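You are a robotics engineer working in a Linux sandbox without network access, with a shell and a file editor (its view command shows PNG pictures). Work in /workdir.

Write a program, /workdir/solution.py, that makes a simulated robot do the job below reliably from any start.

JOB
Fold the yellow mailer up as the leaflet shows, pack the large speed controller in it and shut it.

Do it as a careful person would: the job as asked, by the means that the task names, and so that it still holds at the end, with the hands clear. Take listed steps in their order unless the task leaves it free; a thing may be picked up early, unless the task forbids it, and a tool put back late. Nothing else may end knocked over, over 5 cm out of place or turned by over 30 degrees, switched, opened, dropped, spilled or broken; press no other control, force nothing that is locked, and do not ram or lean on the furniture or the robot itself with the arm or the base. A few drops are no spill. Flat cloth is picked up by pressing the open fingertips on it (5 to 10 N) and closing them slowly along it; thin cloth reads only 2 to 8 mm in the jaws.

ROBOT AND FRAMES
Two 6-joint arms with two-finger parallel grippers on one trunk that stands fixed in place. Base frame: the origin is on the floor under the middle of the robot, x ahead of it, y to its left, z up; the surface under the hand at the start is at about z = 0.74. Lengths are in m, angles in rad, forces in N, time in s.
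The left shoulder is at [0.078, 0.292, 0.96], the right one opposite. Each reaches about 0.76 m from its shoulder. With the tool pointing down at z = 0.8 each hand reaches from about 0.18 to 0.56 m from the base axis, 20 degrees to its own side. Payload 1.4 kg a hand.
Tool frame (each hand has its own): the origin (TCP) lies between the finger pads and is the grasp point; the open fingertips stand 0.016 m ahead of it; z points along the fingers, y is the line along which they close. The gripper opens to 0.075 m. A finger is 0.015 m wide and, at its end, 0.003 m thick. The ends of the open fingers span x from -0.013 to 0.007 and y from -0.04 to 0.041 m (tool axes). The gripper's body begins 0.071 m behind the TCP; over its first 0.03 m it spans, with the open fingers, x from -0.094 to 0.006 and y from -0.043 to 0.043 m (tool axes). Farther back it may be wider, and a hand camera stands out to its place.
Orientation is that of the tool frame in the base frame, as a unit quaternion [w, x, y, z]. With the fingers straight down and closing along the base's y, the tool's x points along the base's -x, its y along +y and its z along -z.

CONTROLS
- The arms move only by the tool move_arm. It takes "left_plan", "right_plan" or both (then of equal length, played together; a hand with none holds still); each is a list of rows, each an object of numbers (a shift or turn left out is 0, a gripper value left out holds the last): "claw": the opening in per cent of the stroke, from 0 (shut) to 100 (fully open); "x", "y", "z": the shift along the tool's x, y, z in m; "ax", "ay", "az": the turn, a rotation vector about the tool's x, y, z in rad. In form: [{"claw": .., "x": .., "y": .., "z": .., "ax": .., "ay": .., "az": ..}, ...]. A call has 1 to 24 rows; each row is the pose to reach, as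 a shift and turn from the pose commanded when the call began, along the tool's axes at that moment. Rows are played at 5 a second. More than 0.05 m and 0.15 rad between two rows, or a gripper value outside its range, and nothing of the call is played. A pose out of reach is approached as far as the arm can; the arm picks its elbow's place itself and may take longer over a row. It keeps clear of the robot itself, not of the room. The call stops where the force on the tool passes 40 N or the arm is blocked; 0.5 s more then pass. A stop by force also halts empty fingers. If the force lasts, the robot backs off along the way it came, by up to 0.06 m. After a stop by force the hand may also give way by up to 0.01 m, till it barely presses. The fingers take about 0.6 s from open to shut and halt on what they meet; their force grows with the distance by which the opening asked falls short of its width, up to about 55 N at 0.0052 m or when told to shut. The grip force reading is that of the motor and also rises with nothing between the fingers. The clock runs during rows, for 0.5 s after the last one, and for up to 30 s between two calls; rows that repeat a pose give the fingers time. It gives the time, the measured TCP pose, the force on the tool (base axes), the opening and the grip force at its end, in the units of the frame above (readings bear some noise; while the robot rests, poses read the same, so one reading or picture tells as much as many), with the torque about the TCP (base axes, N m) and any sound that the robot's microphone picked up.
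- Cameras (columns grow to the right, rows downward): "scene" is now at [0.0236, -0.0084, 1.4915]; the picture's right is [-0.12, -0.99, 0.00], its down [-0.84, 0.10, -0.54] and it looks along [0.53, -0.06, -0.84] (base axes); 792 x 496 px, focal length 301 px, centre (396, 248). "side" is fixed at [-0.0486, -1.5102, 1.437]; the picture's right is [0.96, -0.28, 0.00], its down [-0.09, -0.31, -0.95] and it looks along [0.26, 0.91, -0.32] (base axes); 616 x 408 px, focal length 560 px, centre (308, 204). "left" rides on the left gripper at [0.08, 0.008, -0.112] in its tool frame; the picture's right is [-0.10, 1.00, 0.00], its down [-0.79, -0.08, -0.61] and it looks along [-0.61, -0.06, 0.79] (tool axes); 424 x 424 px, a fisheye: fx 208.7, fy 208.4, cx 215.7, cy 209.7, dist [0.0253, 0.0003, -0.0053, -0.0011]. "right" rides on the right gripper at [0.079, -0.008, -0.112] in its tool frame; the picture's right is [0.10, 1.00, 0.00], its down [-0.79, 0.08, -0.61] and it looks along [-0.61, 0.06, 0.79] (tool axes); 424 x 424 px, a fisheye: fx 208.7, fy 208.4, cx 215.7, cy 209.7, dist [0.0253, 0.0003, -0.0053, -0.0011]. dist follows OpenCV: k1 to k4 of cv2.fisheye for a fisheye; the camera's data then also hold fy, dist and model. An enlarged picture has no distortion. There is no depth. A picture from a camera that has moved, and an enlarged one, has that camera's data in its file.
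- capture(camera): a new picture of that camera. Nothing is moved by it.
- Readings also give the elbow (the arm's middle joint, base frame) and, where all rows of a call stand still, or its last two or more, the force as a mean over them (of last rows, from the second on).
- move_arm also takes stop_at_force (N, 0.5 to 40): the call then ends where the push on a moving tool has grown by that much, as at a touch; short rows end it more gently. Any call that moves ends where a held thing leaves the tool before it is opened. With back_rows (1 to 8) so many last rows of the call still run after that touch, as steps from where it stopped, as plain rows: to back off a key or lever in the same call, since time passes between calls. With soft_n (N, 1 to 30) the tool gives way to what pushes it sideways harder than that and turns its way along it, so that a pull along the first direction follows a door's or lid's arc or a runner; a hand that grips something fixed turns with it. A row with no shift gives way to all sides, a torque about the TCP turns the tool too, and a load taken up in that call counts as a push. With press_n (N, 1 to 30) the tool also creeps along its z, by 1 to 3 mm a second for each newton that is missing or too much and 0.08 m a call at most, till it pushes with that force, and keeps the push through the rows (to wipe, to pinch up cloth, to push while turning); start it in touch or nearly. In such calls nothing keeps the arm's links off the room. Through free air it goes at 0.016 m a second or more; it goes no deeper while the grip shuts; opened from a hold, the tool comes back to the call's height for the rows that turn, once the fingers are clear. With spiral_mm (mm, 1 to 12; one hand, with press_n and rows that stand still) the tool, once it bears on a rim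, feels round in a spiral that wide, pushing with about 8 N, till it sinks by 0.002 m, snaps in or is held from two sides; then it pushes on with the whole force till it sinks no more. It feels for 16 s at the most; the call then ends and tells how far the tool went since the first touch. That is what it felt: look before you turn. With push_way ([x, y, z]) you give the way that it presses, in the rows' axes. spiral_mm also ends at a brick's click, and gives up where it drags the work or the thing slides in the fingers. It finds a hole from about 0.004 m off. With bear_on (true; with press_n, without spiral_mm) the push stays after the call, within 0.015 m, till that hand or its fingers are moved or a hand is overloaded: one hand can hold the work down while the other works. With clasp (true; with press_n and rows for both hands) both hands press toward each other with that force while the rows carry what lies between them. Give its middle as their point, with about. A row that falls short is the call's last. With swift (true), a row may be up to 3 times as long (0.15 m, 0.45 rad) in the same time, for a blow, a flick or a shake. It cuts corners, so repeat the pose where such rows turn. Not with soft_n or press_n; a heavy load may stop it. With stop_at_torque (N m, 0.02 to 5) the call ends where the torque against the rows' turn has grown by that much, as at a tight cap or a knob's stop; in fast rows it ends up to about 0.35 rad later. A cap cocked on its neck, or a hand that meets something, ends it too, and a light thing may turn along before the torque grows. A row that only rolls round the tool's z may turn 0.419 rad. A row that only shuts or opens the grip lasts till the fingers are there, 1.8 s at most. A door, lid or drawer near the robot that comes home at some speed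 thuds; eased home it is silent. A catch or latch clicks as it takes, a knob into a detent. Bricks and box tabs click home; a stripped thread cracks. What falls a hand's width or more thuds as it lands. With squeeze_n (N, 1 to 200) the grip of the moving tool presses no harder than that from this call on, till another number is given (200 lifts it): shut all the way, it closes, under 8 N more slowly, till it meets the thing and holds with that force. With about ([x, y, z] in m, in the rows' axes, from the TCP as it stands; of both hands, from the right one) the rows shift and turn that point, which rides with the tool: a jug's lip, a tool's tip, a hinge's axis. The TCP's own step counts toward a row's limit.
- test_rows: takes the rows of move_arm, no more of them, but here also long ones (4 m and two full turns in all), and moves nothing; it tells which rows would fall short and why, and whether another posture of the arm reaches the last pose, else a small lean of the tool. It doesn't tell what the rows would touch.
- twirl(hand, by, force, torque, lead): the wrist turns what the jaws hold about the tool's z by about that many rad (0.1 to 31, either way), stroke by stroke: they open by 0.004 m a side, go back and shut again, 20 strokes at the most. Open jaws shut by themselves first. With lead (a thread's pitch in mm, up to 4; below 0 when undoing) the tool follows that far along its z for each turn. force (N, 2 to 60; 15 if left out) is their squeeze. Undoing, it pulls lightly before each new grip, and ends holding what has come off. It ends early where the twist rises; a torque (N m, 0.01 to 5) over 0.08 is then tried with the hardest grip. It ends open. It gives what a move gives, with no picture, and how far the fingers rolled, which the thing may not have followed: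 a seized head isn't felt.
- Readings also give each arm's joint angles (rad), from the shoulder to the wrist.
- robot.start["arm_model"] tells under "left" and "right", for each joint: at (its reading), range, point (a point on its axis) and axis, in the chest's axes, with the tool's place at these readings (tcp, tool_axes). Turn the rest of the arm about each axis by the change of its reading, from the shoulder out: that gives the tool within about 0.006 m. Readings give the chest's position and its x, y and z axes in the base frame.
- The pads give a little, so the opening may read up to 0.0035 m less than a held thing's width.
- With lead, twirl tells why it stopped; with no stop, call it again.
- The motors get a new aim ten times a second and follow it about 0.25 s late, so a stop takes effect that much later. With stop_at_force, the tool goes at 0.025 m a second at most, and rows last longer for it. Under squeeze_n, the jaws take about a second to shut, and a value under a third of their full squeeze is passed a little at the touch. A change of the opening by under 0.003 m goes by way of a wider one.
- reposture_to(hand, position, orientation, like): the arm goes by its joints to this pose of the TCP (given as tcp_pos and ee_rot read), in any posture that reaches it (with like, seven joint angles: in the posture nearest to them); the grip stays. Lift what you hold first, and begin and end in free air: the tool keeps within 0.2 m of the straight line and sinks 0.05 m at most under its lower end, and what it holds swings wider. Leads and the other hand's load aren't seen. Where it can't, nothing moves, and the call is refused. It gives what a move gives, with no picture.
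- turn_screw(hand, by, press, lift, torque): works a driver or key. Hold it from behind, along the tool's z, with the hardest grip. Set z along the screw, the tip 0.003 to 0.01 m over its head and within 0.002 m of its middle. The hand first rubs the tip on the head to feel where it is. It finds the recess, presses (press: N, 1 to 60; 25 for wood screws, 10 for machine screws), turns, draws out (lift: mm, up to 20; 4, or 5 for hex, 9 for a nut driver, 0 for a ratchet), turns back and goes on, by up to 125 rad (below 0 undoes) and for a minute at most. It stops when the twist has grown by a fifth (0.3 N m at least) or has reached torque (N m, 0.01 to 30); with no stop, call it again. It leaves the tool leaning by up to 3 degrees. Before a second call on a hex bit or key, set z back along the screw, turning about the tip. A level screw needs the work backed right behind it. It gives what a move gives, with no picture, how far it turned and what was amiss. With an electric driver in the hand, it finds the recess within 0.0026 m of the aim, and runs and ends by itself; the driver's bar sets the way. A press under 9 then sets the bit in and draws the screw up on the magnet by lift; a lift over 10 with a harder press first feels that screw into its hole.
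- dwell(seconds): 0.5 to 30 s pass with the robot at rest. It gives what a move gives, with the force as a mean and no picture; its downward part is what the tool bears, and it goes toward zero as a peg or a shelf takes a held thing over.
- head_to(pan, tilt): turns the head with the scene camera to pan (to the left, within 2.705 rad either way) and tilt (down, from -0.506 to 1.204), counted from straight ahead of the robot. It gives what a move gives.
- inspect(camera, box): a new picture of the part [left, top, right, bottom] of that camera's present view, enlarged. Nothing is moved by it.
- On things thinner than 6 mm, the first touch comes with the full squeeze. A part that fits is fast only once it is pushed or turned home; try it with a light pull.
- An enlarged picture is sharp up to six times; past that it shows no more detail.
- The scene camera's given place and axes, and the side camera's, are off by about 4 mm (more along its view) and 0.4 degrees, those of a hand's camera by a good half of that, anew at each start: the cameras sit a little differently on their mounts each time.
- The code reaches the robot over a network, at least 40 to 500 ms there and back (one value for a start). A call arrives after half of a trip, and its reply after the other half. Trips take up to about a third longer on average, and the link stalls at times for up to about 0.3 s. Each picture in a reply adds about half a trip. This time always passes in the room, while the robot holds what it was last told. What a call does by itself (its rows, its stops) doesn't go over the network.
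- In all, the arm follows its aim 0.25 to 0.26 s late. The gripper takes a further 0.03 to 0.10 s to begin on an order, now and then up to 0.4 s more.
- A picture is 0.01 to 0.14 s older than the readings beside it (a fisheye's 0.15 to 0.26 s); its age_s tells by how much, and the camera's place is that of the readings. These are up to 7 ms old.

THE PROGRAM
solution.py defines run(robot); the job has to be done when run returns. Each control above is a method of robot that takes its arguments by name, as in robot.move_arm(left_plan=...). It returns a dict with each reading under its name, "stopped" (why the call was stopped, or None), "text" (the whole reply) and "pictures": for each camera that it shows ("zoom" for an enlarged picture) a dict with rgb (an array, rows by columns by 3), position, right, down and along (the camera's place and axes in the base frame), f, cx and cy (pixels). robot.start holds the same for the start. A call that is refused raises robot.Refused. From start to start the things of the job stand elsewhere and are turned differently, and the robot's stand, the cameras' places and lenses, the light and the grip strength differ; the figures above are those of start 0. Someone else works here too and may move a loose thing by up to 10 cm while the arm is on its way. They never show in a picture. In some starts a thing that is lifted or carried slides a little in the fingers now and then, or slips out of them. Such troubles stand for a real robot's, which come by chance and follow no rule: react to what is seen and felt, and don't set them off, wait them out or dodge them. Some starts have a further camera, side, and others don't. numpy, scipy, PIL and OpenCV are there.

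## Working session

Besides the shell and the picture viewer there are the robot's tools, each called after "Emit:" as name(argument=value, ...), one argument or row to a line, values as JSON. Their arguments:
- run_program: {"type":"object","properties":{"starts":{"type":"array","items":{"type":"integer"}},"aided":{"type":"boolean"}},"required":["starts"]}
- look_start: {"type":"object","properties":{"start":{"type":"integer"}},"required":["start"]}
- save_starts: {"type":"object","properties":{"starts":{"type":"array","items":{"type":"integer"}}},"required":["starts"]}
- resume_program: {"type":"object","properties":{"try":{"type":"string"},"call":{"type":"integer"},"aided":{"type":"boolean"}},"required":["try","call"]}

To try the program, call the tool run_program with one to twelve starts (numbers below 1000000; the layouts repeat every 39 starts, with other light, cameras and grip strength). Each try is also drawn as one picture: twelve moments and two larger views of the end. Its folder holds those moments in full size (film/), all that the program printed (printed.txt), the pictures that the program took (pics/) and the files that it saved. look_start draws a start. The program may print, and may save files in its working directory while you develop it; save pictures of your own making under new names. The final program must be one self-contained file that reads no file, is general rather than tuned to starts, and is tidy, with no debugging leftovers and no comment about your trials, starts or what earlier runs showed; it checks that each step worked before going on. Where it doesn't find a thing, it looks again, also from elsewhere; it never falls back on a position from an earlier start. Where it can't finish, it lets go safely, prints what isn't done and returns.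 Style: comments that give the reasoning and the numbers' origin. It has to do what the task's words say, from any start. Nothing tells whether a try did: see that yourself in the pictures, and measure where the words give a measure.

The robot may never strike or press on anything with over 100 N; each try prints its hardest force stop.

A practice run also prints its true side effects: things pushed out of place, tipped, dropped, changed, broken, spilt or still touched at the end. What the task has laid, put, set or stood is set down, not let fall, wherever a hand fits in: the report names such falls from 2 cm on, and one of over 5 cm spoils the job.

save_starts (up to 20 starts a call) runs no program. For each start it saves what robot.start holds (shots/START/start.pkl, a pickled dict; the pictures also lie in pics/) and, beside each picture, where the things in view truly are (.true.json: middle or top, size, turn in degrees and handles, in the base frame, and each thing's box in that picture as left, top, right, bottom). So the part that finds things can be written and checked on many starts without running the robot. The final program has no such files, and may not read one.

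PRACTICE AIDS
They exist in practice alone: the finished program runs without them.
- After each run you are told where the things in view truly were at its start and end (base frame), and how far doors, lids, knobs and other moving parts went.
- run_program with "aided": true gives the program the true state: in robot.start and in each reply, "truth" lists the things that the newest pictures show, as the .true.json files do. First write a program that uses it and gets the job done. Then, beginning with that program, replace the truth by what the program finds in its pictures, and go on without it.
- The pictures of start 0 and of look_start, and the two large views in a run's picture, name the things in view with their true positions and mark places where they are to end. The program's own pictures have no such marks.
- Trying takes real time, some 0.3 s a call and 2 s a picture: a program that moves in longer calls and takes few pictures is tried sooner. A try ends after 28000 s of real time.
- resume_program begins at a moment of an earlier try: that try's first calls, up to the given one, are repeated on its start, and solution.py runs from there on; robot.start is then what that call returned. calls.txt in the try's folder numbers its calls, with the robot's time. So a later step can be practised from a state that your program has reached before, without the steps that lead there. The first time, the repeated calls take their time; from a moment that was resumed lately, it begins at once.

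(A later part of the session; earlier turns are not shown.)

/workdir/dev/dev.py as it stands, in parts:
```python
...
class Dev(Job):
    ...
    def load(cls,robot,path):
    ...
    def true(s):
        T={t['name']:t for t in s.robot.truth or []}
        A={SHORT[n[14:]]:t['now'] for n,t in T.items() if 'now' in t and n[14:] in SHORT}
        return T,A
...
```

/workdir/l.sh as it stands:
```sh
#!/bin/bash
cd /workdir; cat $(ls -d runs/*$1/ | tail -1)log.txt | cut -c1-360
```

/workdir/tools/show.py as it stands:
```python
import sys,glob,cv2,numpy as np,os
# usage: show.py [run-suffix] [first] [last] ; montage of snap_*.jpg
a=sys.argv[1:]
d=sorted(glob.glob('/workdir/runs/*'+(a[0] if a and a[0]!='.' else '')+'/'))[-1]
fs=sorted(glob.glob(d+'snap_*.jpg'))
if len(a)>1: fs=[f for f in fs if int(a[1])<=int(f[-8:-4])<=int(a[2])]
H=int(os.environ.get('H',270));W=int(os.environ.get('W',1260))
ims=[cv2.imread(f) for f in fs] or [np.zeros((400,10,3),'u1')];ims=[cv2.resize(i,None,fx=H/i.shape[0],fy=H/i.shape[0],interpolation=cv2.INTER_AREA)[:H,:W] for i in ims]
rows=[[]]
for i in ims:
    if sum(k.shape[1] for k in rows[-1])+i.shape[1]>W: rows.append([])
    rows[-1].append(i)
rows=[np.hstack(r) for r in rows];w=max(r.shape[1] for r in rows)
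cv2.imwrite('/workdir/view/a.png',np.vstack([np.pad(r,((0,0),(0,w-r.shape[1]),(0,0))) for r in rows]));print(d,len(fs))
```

Emit:
resume_program(
  try="062_start28",
  call=348,
  aided=true,
)

```text
start 28: the program ran to its end; ended at 855 s after 21 calls; force stops 0; side effects: none; picture: runs/066_start28/film.png
truly, at the start (base frame, m): yellow mailer middle [0.406, 0.127, 0.741], turned -70.0 degrees; large speed controller middle [0.524, -0.156, 0.758], turned 98.0 degrees; yellow mailer inside top [0.41, 0.128, 0.743], turned -70.0 degrees; blue plug middle [0.372, -0.531, 0.746], turned -180.0 degrees; orange plug middle [0.317, -0.531, 0.746], turned -180.0 degrees; blue lead middle [0.375, -0.415, 0.743]; orange lead middle [0.32, -0.415, 0.743]; red plug middle [0.262, -0.529, 0.746], turned -180.0 degrees; red lead middle [0.265, -0.415, 0.743]; yellow mailer left front ear middle [0.299, 0.197, 0.741], turned to -0.0 degrees (shut 90.0, open 0.0); yellow mailer left outer wall middle [0.369, 0.23, 0.741], turned to -0.0 degrees (shut 90.0, open 0.0); yellow mailer front wall middle [0.333, 0.1, 0.741], turned to 0.0 degrees (shut 90.0, open 0.0); blue plug middle [0.372, -0.298, 0.746], turned 0.0 degrees; yellow mailer left wall top middle [0.359, 0.258, 0.741], turned to -0.0 degrees (shut 90.0, open 0.0); orange plug middle [0.317, -0.298, 0.746], turned 0.0 degrees; yellow mailer left inner wall middle [0.349, 0.285, 0.741], turned to -0.0 degrees (shut 90.0, open 0.0)
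truly, at the end (base frame, m): yellow mailer middle [0.381, 0.037, 0.741], turned -82.0 degrees; large speed controller middle [0.382, 0.037, 0.761], turned 10.0 degrees; yellow mailer inside top [0.385, 0.038, 0.743], turned -82.0 degrees; yellow mailer back wall middle [0.432, 0.044, 0.768], turned to 90.4 degrees (shut 90.0, open 0.0); yellow mailer lid middle [0.382, 0.038, 0.792], turned to 92.3 degrees (shut 90.0, open 0.0); yellow mailer left lid wing middle [0.373, 0.108, 0.773], turned to 93.1 degrees (shut 90.0, open 0.0); yellow mailer left wall top middle [0.37, 0.117, 0.795], turned to 82.7 degrees (shut 90.0, open 0.0); yellow mailer left inner wall middle [0.371, 0.113, 0.77], turned to 96.4 degrees (shut 90.0, open 0.0); yellow mailer left outer wall middle [0.37, 0.12, 0.768], turned to 89.5 degrees (shut 90.0, open 0.0); yellow mailer tuck flap middle [0.333, 0.031, 0.767], turned to 86.9 degrees (shut 90.0, open 0.0); yellow mailer front wall middle [0.326, 0.03, 0.767], turned to 82.4 degrees (shut 90.0, open 0.0); yellow mailer left front ear middle [0.338, 0.112, 0.769], turned to 89.8 degrees (shut 90.0, open 0.0); yellow mailer right wall top middle [0.391, -0.042, 0.795], turned to 82.9 degrees (shut 90.0, open 0.0); yellow mailer right back ear middle [0.42, -0.038, 0.766], turned to 89.4 degrees (shut 90.0, open 0.0); yellow mailer right lid wing middle [0.392, -0.032, 0.773], turned to 93.9 degrees (shut 90.0, open 0.0); yellow mailer right inner wall middle [0.391, -0.038, 0.77], turned to 96.2 degrees (shut 90.0, open 0.0)
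truly, parts that move: yellow mailer left front ear turns from 90 (shut) to 0 (open) degrees: -0 at the start, -0 to 89.8 on the way, 89.8 at the end; yellow mailer left outer wall turns from 90 (shut) to 0 (open) degrees: -0 at the start, -0 to 89.5 on the way, 89.5 at the end; yellow mailer front wall turns from 90 (shut) to 0 (open) degrees: 0 at the start, 0 to 89.9 on the way, 82.4 at the end; yellow mailer left wall top turns from 90 (shut) to 0 (open) degrees: -0 at the start, -0 to 82.7 on the way, 82.7 at the end; yellow mailer left inner wall turns from 90 (shut) to 0 (open) degrees: -0 at the start, -0 to 96.5 on the way, 96.4 at the end; yellow mailer back wall turns from 90 (shut) to 0 (open) degrees: 87.2 at the start, 87.2 to 91.5 on the way, 90.4 at the end; yellow mailer tuck flap turns from 90 (shut) to 0 (open) degrees: 45.9 at the start, 45.9 to 115.6 on the way, 86.9 at the end; yellow mailer left back ear turns from 90 (shut) to 0 (open) degrees: 89.4 at the start, 89.4 to 89.5 on the way, 89.4 at the end
```

```bash
cd /workdir && ./l.sh; H=220 W=1020 python3 tools/show.py
```

```text
352 over L[-10.9,63.4,2.5]f[1,1,12] R[-16.2,65.2,193.9]f[-4,5,2]w42 g0 m[1,1,1] 0 t0 B=87 F=90 flap=46 lI=96 lO=90 lT=83 lbe=89 lfe=89 lid=-1.3 lw=93 rI=96 rO=90 rbe=89
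353 (15, 74) lag[-5 -7 -2] F[ 0.  0. -3.] R[-19.8,15.1,158.7]f[0,0,3]w55 g0 m[1,1,1] 0 t0 B=92 flap=77 lid=17 rw=94
354 (27, 84) lag[-3 -1  1] F[-0.   1.4 -2.8] R[-17.5,-1.4,139.4]f[1,0,5]w45 g0 m[1,1,1] 0 t0 flap=89 lid=26
355 (38, 97) lag[-1 -1  1] F[-0.   2.3 -2.9] R[-15.6,-15.6,116.5]f[1,-2,5]w38 g2 m[0,5,1] 0 t0 flap=95 lid=39 rT=83
356 (48, 110) lag[0 2 3] F[-0.   2.8 -3. ] R[-15.3,-13.7,99.9]f[0,-1,5]w42 g1 m[0,5,1] 0 t0 flap=112 lid=45
357 (57, 116) lag[0 2 6] F[ 0.   2.6 -3.3] R[-14.8,-14.5,88.8]f[-2,1,3]w45 g2 m[0,5,1] 0 t0 flap=116 lid=52
359 snap (70, 114) lag[-1  1  5] F[ 0.   2.5 -6.4] R[-16.1,-19.7,72.1]f[-4,1,4]w48 g2 m[1,4,1] 0 t0 flap=115 lid=65
lid 64.056
361 snap (72, 114) lag[-2 -2 -1] F[ 0.   2.5 -8.4] R[-16.9,-22.9,63.5]f[-2,-1,10]w48 g0 m[1,4,1] 0 t0 flap=111 lid=77
lid 73.817
363 snap released R[-6.3,-41.1,63.4]f[3,1,7]w75 g0 m[10,-16,5] 1 t4 F=82 flap=97 lid=74
365 snap down R[-4.2,-40.5,56.9]f[2,-5,10]w74 g0 m[10,-20,1] 2 t0 B=90 flap=87 lid=92
367 off R[-13.5,-36.3,112.8]f[0,0,-2]w75 g0 m[10,-20,1] 2 t0 
369 snap end R[-14.2,-35.7,114.5]f[0,0,-2]w75 g0 m[10,-20,1] 2 t0 
/workdir/runs/066_start28/ 5
```

View /workdir/view/a.png

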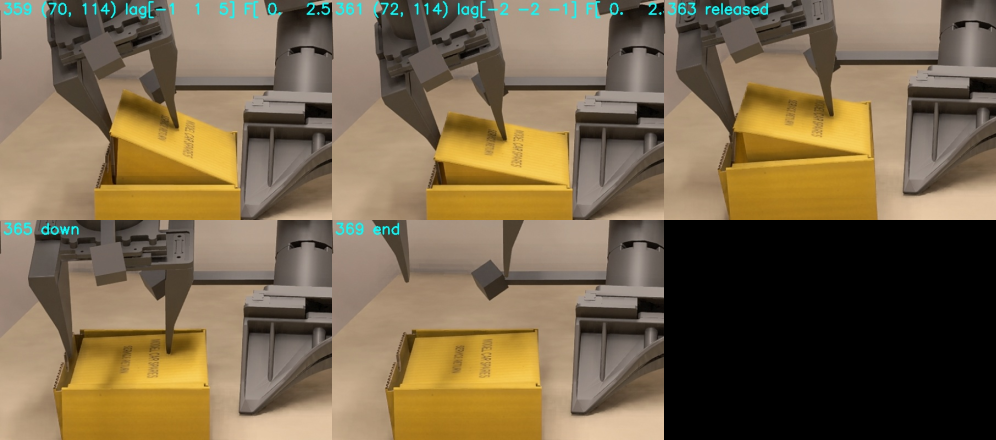

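```bash
cd /workdir && cat tools/lib.py tools/tops.py | head -60; ls shots/0 shots/0/pics; python3 - <<'EOF'
import json,glob,collections
C=collections.defaultdict(list)
for s in range(39):
    seen={}
    for f in glob.glob(f'shots/{s}/pics/*.true.json'):
        d=json.load(open(f));d=d if isinstance(d,list) else d.get('things',d)
        for t in d: seen[t['name']]=t
    for n,t in seen.items():
        if not n.startswith('yellow mailer '): C[n].append(t)
for n,v in C.items(): print(n,len(v),{tuple(t.get('size',())) for t in v}.__len__(),v[0].get('size'))
EOF
```

```text
import sys,glob,pickle,re
exec(''.join(open(f).read() for f in sorted(glob.glob('/workdir/src/*.py')))+open('/workdir/dev/dev.py').read())
def log(*a): print(*a)
class _R: start={};Refused=Exception
def loadj(p): return Dev.load(_R,p)
exec(open('/workdir/tools/lib.py').read())
ims=[]
for s in range(int(sys.argv[1]),int(sys.argv[2])):
    st=pickle.load(open(f'/workdir/shots/{s}/start.pkl','rb'));pic=Picture(st['pictures']['scene'])
    xs,ys=np.arange(.8,.05,-.003),np.arange(.5,-.45,-.003)
    g=np.stack([*np.meshgrid(xs,ys,indexing='ij'),np.full((len(xs),len(ys)),TABLE)],-1)
    v=pic.sample(pic.project(g));v=np.ascontiguousarray((255*(v/np.percentile(v,99)).clip(0,1)**.8)[...,::-1].astype('u1'))
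    px=lambda p:np.int32(np.c_[(.5-p[:,1])/.003,(.8-p[:,0])/.003])
    cv2.polylines(v,[px(Place(.36,.02,-90).to_base(np.c_[OUTLINE,OUTLINE[:,0]*0]))],True,(255,255,0),1)
    cv2.putText(v,str(s),(3,16),0,.6,(0,255,0),2);ims.append(v)
while len(ims)%5: ims.append(ims[0]*0)
cv2.imwrite('/workdir/view/'+sys.argv[3]+'.png',np.vstack([np.hstack(ims[i:i+5]) for i in range(0,len(ims),5)]))
shots/0:
pics
start.pkl

shots/0/pics:
000_left.json
000_left.png
000_left.true.json
000_right.json
000_right.png
000_right.true.json
000_scene.json
000_scene.png
000_scene.true.json
000_side.json
000_side.png
000_side.true.json
yellow mailer 39 1 [0.166, 0.103, 0.003]
large speed controller 39 1 [0.058, 0.046, 0.037]
orange lead 19 1 None
orange plug 25 1 [0.011, 0.011, 0.047]
blue lead 19 1 None
blue plug 21 1 [0.011, 0.011, 0.047]
red lead 18 1 None
red plug 24 1 [0.011, 0.011, 0.042]
```

View /workdir/start0/pics/000_scene.png

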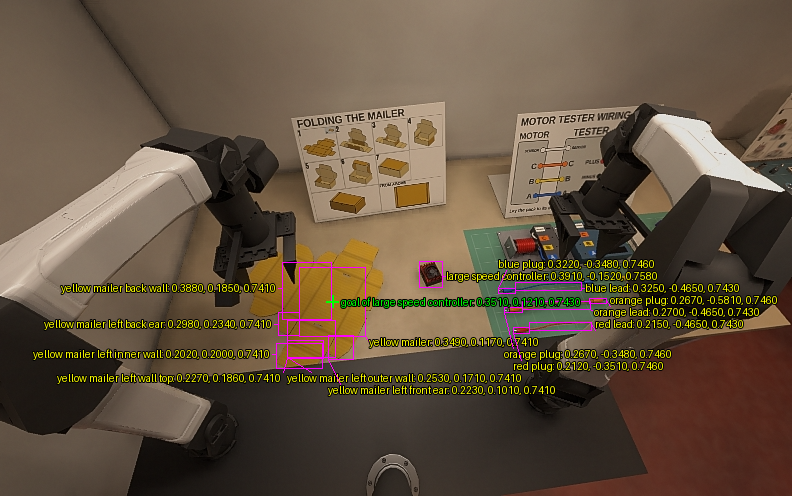

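```bash
cd /workdir && sed -i 's/Place(.36,.02,-90)/Place(.345,.07,-88)/' tools/tops.py && python3 tools/tops.py 0 20 t0 && python3 tools/tops.py 20 39 t1 && python3 - <<'EOF'
import json,pickle
o=[]
for s in range(39):
    d=json.load(open(f'shots/{s}/pics/000_scene.true.json'));d=d if isinstance(d,list) else d['things'];T={t['name']:t for t in d}
    st=pickle.load(open(f'shots/{s}/start.pkl','rb'))
    m,c=T['yellow mailer'],T.get('large speed controller')
    o.append('%d m(%.0f,%.0f,%.0f) c%s'%(s,m['centre'][0]*100,m['centre'][1]*100,m['yaw'],'(%.0f,%.0f,%.0f)'%(c['centre'][0]*100,c['centre'][1]*100,c['yaw']) if c else '-'))
print('; '.join(o))
EOF
```

```text
0 m(35,12,-29) c(39,-15,13); 1 m(33,15,-103) c(40,-12,-2); 2 m(23,9,-88) c(40,-17,152); 3 m(34,-4,-18) c(46,-22,-89); 4 m(28,-7,-86) c(52,-16,128); 5 m(30,4,-80) c(53,-15,86); 6 m(28,8,-111) c(30,-22,-178); 7 m(39,23,4) c(47,-8,-104); 8 m(42,10,126) c(48,-16,62); 9 m(37,15,-103) c(40,-9,120); 10 m(32,16,-25) c(31,-17,-153); 11 m(36,-3,-150) c(42,-33,-144); 12 m(38,34,-114) c(47,-4,-162); 13 m(30,-4,-52) c(33,-23,101); 14 m(47,2,-15) c(47,-18,76); 15 m(32,9,-85) c(52,-6,83); 16 m(45,21,-103) c(57,-14,-18); 17 m(38,10,-49) c(22,-4,-85); 18 m(34,23,-25) c(30,-11,91); 19 m(35,8,-109) c(35,-22,-41); 20 m(30,22,-112) c(50,1,150); 21 m(46,13,-42) c(54,-6,-162); 22 m(45,24,-83) c(51,-5,50); 23 m(33,33,-105) c(29,-4,-164); 24 m(27,12,-72) c(34,-14,-155); 25 m(37,22,-115) c(45,-8,34); 26 m(27,0,-97) c(49,-25,83); 27 m(37,20,-56) c(56,8,168); 28 m(41,13,-70) c(52,-16,98); 29 m(43,11,12) c(48,-23,161); 30 m(37,8,-41) c(34,-24,120); 31 m(40,7,-73) c(54,-7,134); 32 m(43,14,-111) c(55,-13,-125); 33 m(41,-1,-22) c(49,-23,156); 34 m(44,0,-111) c(66,-18,132); 35 m(32,7,-63) c(48,-7,-172); 36 m(33,18,-132) c(35,-14,153); 37 m(37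,15,7) c(35,-7,-14); 38 m(32,10,-109) c(37,-14,-157)
```

View /workdir/view/t0.png

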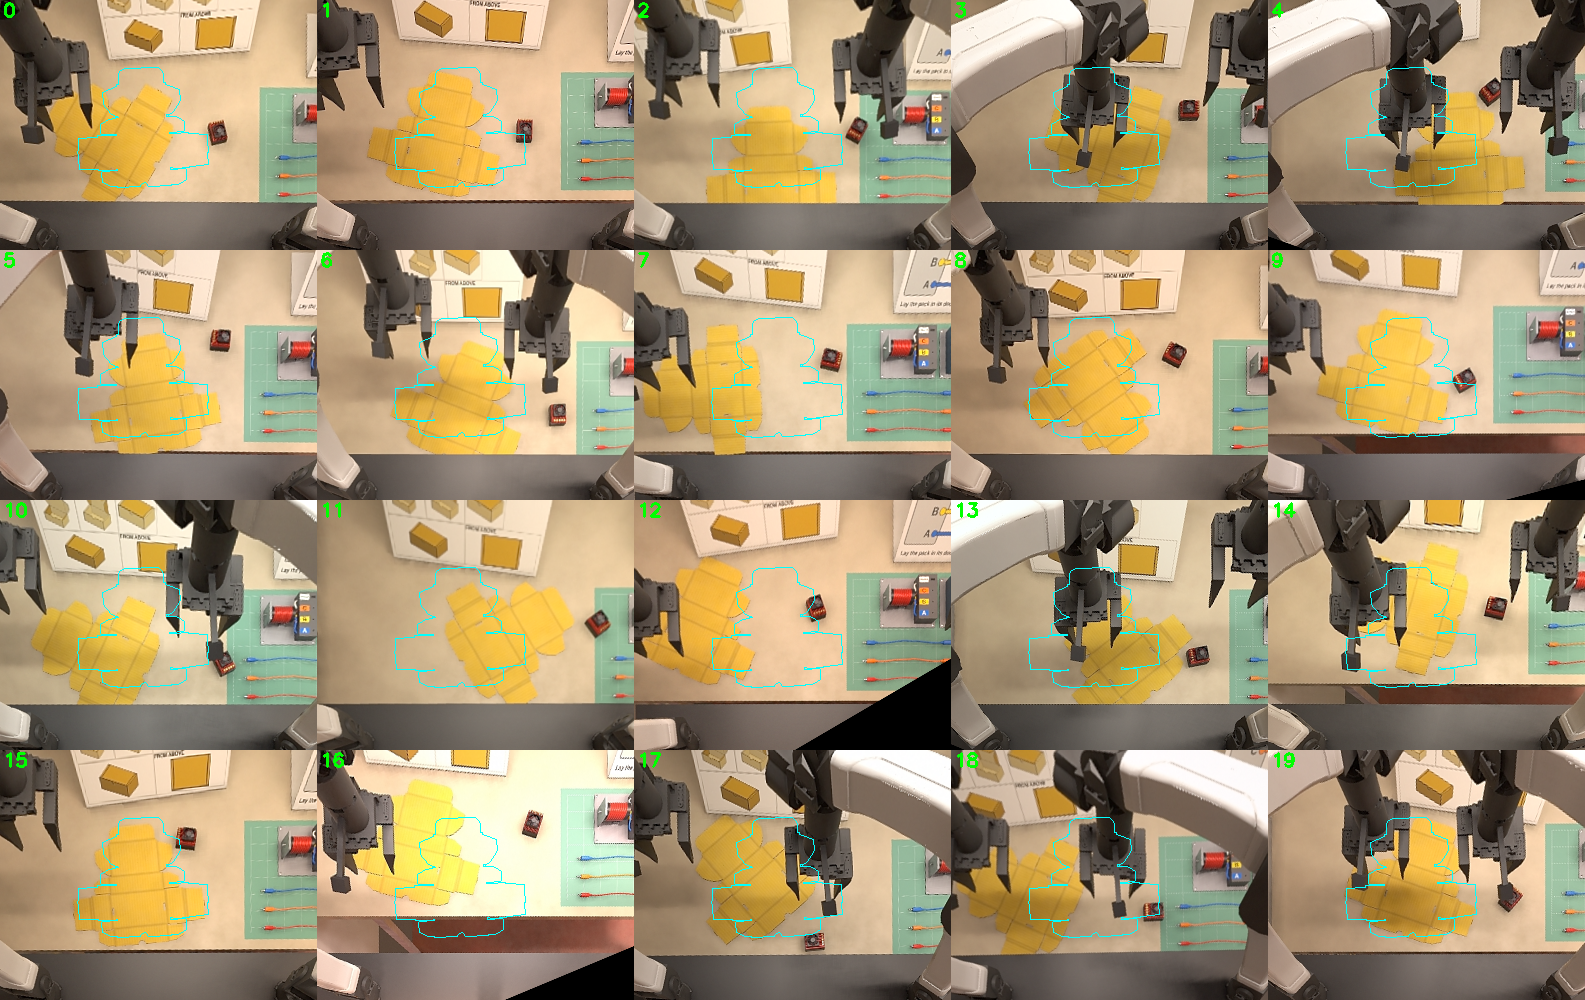

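View /workdir/view/t1.png

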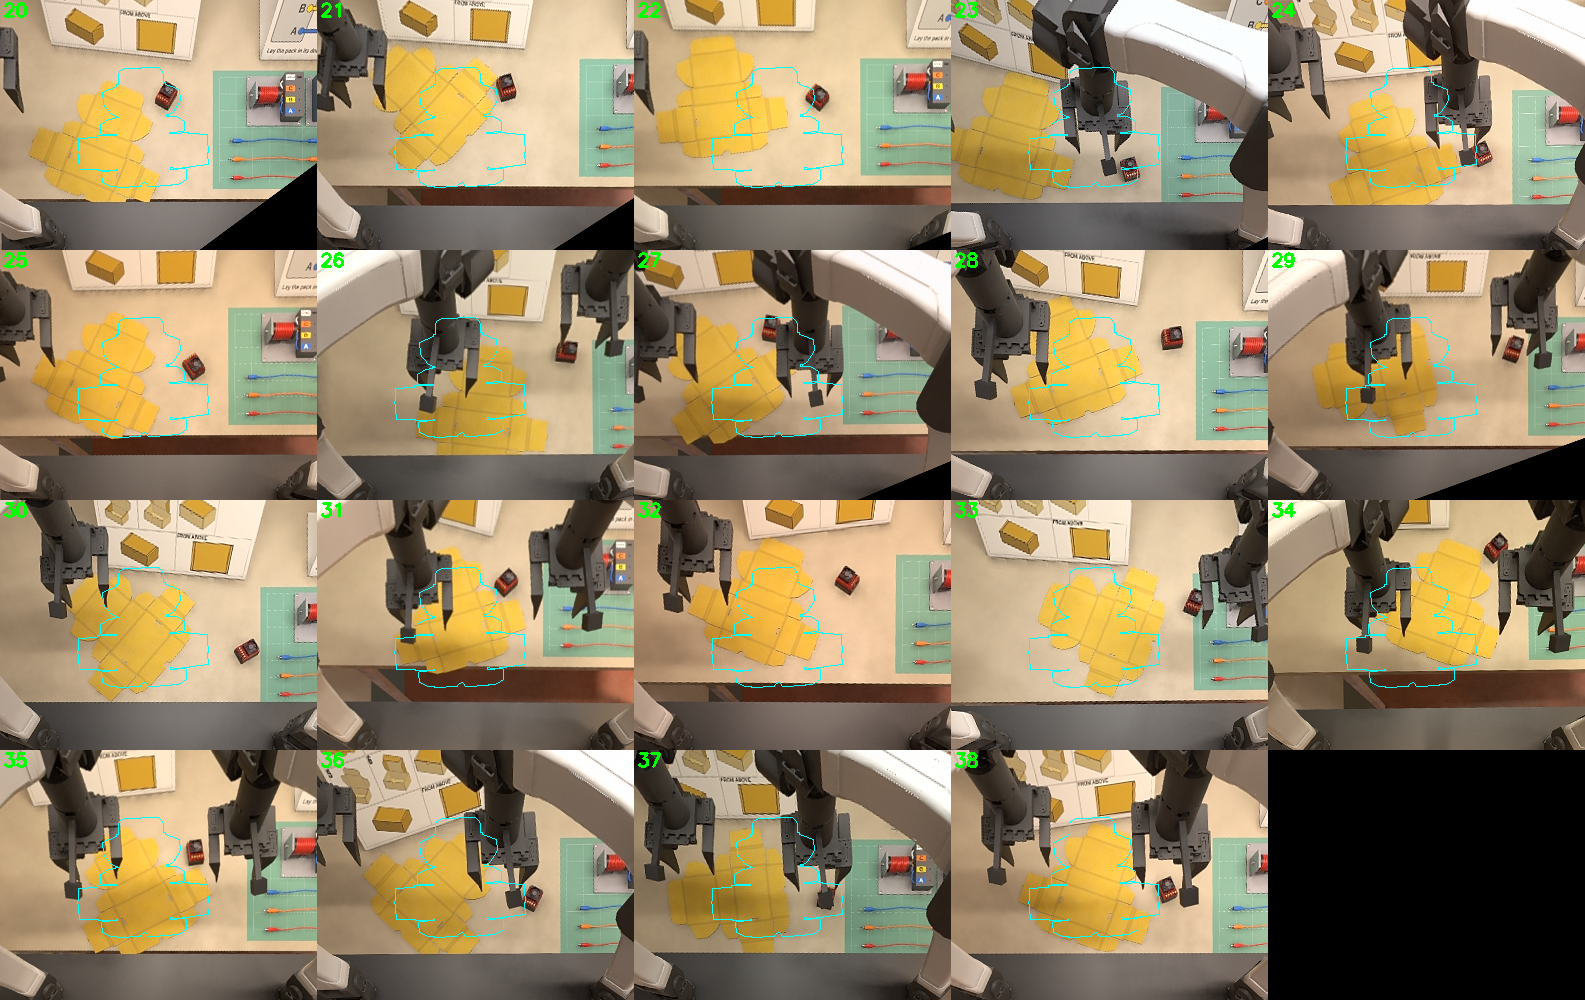

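```bash
cd /workdir && ls runs/041_start28 | head -20; for r in 024 032 039 040 041 043 046 054 056; do f=$(ls runs/${r}_start28/*.py 2>/dev/null | head -1); [ -n "$f" ] && { echo "== $r"; grep '^RESUME=(' $f | tail -1; awk '/^def experiment/{p=1} p' $f | cut -c1-260; }; done; cut -c1-210 runs/039_start28/log.txt | tail -32; cut -c1-210 runs/041_start28/log.txt
```

```text
calls.txt
cks.pkl
film
film.png
log.txt
pics
printed.txt
rec.pkl
snap_0139.jpg
snap_0144.jpg
snap_0182.jpg
solution.py
== 024
def experiment(j):
    R=hand(270)
    for P,pl in((6,Place(.35,.10,-115)),(10,Place(.35,.07,-90))):
        R0=j.place.R
        g=lambda push:{h:Goal(j.place.to_base((SIDE[h]*110,0,4.5)),DOWN,0,push) for h in HANDS}
        j.press(P,**g((0,0,0)));j.tell('press')
        old=j.place;path={h:[] for h in HANDS}
        for t in np.linspace(0,1,5)[1:]:
            j.place=Place(old.x+t*(pl.x-old.x),old.y+t*(pl.y-old.y),old.yaw+t*(pl.yaw-old.yaw))
            for h,x in g((0,0,-P)).items(): path[h].append(x)
        j.move(40,**path);j.tell('moved')
        j.lift(*HANDS);j.tell('off');j.tplace()
    j.park();j.find_blank();j.tell();j.save('flat')
    pry(j,'right',(140,-25,0),X,53.7,270,angs=(15,30,40))
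    j.park('right');j.tplace()
    pry(j,'left',(-141,-25,0),-X,52.7,270,angs=(15,30,40),claw=86);j.tplace()
    pry(j,'left',(-72.2,163,0),-X,43.6,270,angs=(15,30),side=(0,-15))
    j.park('left');j.snap('pried',rad=.25);j.save('pried')
== 032
def experiment(j):
    lever(j,'left',(-96,51.5,0),Y,49,185,0,top=20)
    lever(j,'left',(-140,-25,0),-X,53.7,270,0);j.park('left')
    lever(j,'right',(140,-25,0),X,53.7,270,0);j.park('right')
    for i in range(8):
        rest=j.true()[1].get('F',0)
        if rest>90: break
        lever(j,'left',(-55,-51.5,0),-Y,52.9,180,rest,top=30,sq=15 if i==0 else 11,P=22 if rest<48 else 16)
    j.park();j.tplace();j.save('front')
== 039
RESUME=(32,101)
def experiment(j):
    j.tplace();ready(j);j.tplace();j.tell()
    hold=lambda f,P=22:j.at((45,22,6),mir('right',360,35,-5),0,(0,-f[1]*.6,-P))
    j.press(22,right=hold([0,0],0))
    def g(a,F,r=41):
        f=F*unit(normal(a,-Y)-Z*.6)
        return j.at(polar((-40,-51.5,1.5),r,a,5,-Y),mir('left',360,30,np.interp(a,(90,140),(-10,0))),0,f),hold(f)
    def go(G,sp=40): j.move(sp,left=[x[0] for x in G],right=[x[1] for x in G]);j.tell('lag%s'%((j.arms['left'].pose()[0]-j.arms['left'].goal.p)@j.place.R*1000))
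    R=mir('left',360,30,-10)
    j.swing(left=j.at((-40,-100,90),R,0));j.move(left=j.at((-40,-100,36),R,0))
    go([g(90,3)]);go([g(105,5),g(120,7)]);go([g(135,8),g(145,10)])
    for a,F in((150,14),(155,19),(160,25)): go([g(a,F)])
    j.snap('max',('side',),at=(60,-40,20),rad=.1);j.wait(5)
    go([g(a,F) for a,F in((150,12),(140,4),(120,0),(100,0),(80,0),(65,0))]);j.wait(3);j.tell()
== 040
RESUME=(39,102)
def experiment(j):
    j.tplace(.36,.08,-95);ANG.update(front=58,back=6)
    front_sweep(j);back_sweep(j);j.tplace();j.snap('walls',at=(0,0,60),rad=.17)
    shift(j,.395,.06,-87);ready(j);ears(j,'right');ears(j,'left');j.snap('ears',at=(0,0,60),rad=.17)
== 041
RESUME=(39,102)
def experiment(j):
    j.tplace(.36,.08,-95);ANG.update(front=58,back=6)
    front_sweep(j);back_sweep(j);j.tplace();j.snap('walls',at=(0,0,60),rad=.17)
    shift(j,.395,.06,-87);ready(j);ears(j,'right');ears(j,'left');j.snap('ears',at=(0,0,60),rad=.17)
== 043
RESUME=(42,173)
def experiment(j):
    ANG.update({'front':88,'back':84,'right back ear':77})
    poke(j,'left',-1);j.lift('right',by=70);SKIP[:]=[];ready(j);j.tplace()
    j.snap('ears',at=(0,0,60),rad=.17)
    side(j,'right');j.snap('right',at=(0,0,60),rad=.17)
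    side(j,'left');j.snap('left',at=(0,0,60),rad=.17)
== 046
RESUME=(43,182)
def experiment(j):
    ANG.update({'front':87,'back':87,'right back ear':85,'left back ear':85,'right front ear':85,'left front ear':85})
    for h in HANDS:
        o=OTHER[h];j.press(14,above=65,**{o:j.at((SIDE[o]*39,5,6),mir(o,360,30,-14),0)})
        poke(j,h,1);j.lift(o,by=70);SKIP[:]=[];ready(j);j.tplace()
    side(j,'right');j.snap('right',at=(0,0,60),rad=.17)
    side(j,'left',first=False);j.snap('left',at=(0,0,60),rad=.17)
== 054
RESUME=(46,202)
def experiment(j):
    side(j,'right');side(j,'left');ready(j);j.snap('sides',rad=.2);j.save('sides')
    wing(j,'right');wing(j,'left');j.snap('wings',rad=.2)
== 056
RESUME=(55,259)
def experiment(j):
    latch(j,'left');ready(j);j.snap('sides',rad=.2);j.save('sides')
    wing(j,'right');wing(j,'left');j.snap('wings',rad=.2)
102  L[-230.8,-29.9,120.9]f[-1,3,0]w21 g0 R[229.5,-28.9,123.6]f[1,1,1] m[0,2,2] 0 t1 lI=6 rI=9
108 lag[-0.8  0.3 -0.2] L[-40.8,-56.2,42.3]f[0,-6,3] R[41.9,18.6,9.1]f[-3,2,13] m[1,2,1] 0 t0 B=6 F=91
109 lag[-1.4 -0.5 -3.2] L[-41.4,-35.8,36.3]f[1,-7,2] m[1,2,1] 0 t0 F=125
110 lag[-1.4 -6.7  0.6] L[-41.4,-27.5,29.7]f[0,-7,12] m[1,2,1] 0 t0 F=140 lfe=-11 rfe=-11
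111 lag[-2.  -7.   0.8] L[-42.0,-25.5,27.1]f[-1,-7,17] m[1,2,1] 0 t0 F=145 lfe=-23 rfe=-23
112 lag[-1.7 -6.9  1.3] L[-41.7,-23.4,24.6]f[0,-6,20] m[1,2,1] 0 t0 F=150 lfe=-39 rfe=-39
113 lag[-1.6 -5.7 -2. ] L[-41.6,-20.4,18.2]f[2,-8,25] m[1,2,1] 0 t0 F=161 lfe=-78 rfe=-78
115 snap max  m[1,2,1] 0 t0 
117 lag[ 0.5  0.3 -0.1] L[-39.5,-73.1,36.5]f[0,3,-2] m[1,2,1] 0 t0 F=96 lfe=-44 rfe=-44
118   m[1,2,1] 0 t0 
108  L[-42.6,-28.4,32.1]f[1,-7,8] R[46.1,19.0,9.3]f[-1,2,13] m[1,2,1] 0 t0 B=6 F=137 lI=6 lfe=-4.1 rI=9 rfe=-4.1
109 crease 141 L[-42.5,-26.1,29.4]f[0,-7,13] m[1,2,1] 0 t0 F=142 lfe=-16 rfe=-16
110 crease 145 L[-42.1,-24.4,27.5]f[0,-7,16] m[1,2,1] 0 t0 F=146 lfe=-26 rfe=-26
112 held L[-42.1,-23.6,26.1]f[1,-6,13] m[1,2,1] 0 t0 F=148 lfe=-35 rfe=-35
116 front L[-231.4,-31.2,118.3]f[3,-2,-1] R[49.0,22.0,75.7]f[1,-1,-2] m[1,2,6] 0 t5 F=88 lfe=-16 rfe=-16
124 under L[-62.9,217.5,15.8]f[-3,7,-2] R[27.5,1.2,8.3]f[-1,0,14] m[2,2,1] 0 t0 B=7
125 90 lag[-4  0 -4] L[-52.3,56.7,160.4]f[-1,6,-1] R[29.4,1.9,8.2]f[-1,0,14] m[3,3,1] -2 t0 B=87 lid=8
127 rest L[-50.2,171.4,109.1]f[0,-2,1] R[30.6,6.3,75.2]f[0,-1,-2] m[4,2,2] -2 t0 B=46 lid=1.7
131 lag[-1  9  3] L[-49.3,65.4,162.5]f[-2,6,1] R[160.2,-1.5,8.4]f[-2,2,17]w75 g0 m[7,-2,7] -2 t3 B=81 lid=9 rI=3.6 rO=2.7 rT=-3.2 rbe=-0.9 rw=-21
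132 lag[-6  0 -9] L[-33.8,1.2,90.6]f[0,4,1] R[160.7,-2.6,8.2]f[-3,2,15]w75 g0 m[6,-7,2] -1 t0 B=117 lid=7 rO=0.1 rw=-6
133 lag[ -8 -13   3] L[-33.3,9.5,38.1]f[-2,-6,14] R[161.0,-2.6,8.0]f[-4,2,17]w75 g0 m[6,-7,1] -1 t0 B=140 lbe=-6 lid=1.5 rbe=-6
134 crease 148 L[-32.5,7.3,35.6]f[-2,1,14] R[161.0,-2.7,7.9]f[-2,3,17]w75 g0 m[6,-7,1] -1 t0 B=144 lbe=-14 rbe=-14
136 held L[-32.8,5.3,33.4]f[-2,2,10] R[161.3,-2.9,7.9]f[-2,2,17]w75 g0 m[6,-7,1] -1 t0 B=147 lbe=-26 rbe=-26
139 snap b L[-25.1,46.1,42.6]f[0,-3,1] R[161.4,-3.3,8.0]f[-2,2,15]w75 g0 m[6,-7,2] -1 t0 B=98 lbe=-10 lid=0.1 rbe=-10
142 back L[-228.7,-28.5,121.2]f[-2,4,-1] R[231.2,-28.3,120.3]f[-1,2,-1]w12 g0 m[6,-8,1] -1 t0 rI=8 rT=-1.2
144 snap walls  m[0,2,1] 0 t0 
shifted 0.387 0.062 -90.0
155 ready L[-37.0,3.7,7.9]f[-1,-1,17] R[128.1,86.1,16.7]f[6,-2,3] m[1,3,1] 0 t0 B=84 rT=0.3 rbe=-21
156 lag[ 1 -2 -3] R[56.2,19.8,9.7]f[4,-3,2] m[1,3,1] 1 t0 B=83 rbe=137
158 rest R[149.5,18.6,18.6]f[-2,3,-3] m[1,3,1] 1 t0 rbe=77
160 ready R[110.7,-77.6,20.8]f[3,-2,1] m[1,3,1] 1 t0 
161 lag[ 45 -20  -4] L[-39.1,5.4,8.4]f[-2,-1,18] R[100.2,-42.6,8.9]f[18,-6,19] m[-2,6,3] 2 t1 F=108 lO=1.6 rO=-5 rT=4.0 rfe=20
163 rest R[154.2,-28.2,18.2]f[-2,3,-2] m[-2,7,1] 3 t0 F=88 rO=-0.0 rT=1.4 rfe=2.4
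170 ready L[-126.5,80.0,14.9]f[-4,0,3] R[36.4,0.7,8.3]f[0,-2,16] m[1,1,1] 0 t0 lbe=-19
171 lag[ 0 -3 -2] L[-55.2,19.4,10.7]f[-2,-3,1] m[2,1,1] -1 t0 lbe=132
173 rest L[-150.2,21.7,21.7]f[1,2,-4] m[2,1,1] -1 t0 lbe=74
175 ready L[-110.0,-73.6,23.2]f[-1,-2,2] m[2,1,1] -1 t0 
176 lag[-56 -10   8] L[-111.2,-32.2,20.7]f[-21,-3,28] R[40.7,3.8,7.9]f[3,-2,17] m[5,3,1] -1 t0 F=95 lO=-0.2 lT=1.7 lfe=35
178 rest L[-148.5,-15.4,23.1]f[1,0,-1] m[5,4,1] -1 t0 F=88 lfe=22
182 snap ears L[-232.8,-37.9,119.1]f[0,0,-2] R[228.1,-28.3,121.5]f[-2,4,1] m[1,1,1] 0 t0 
```

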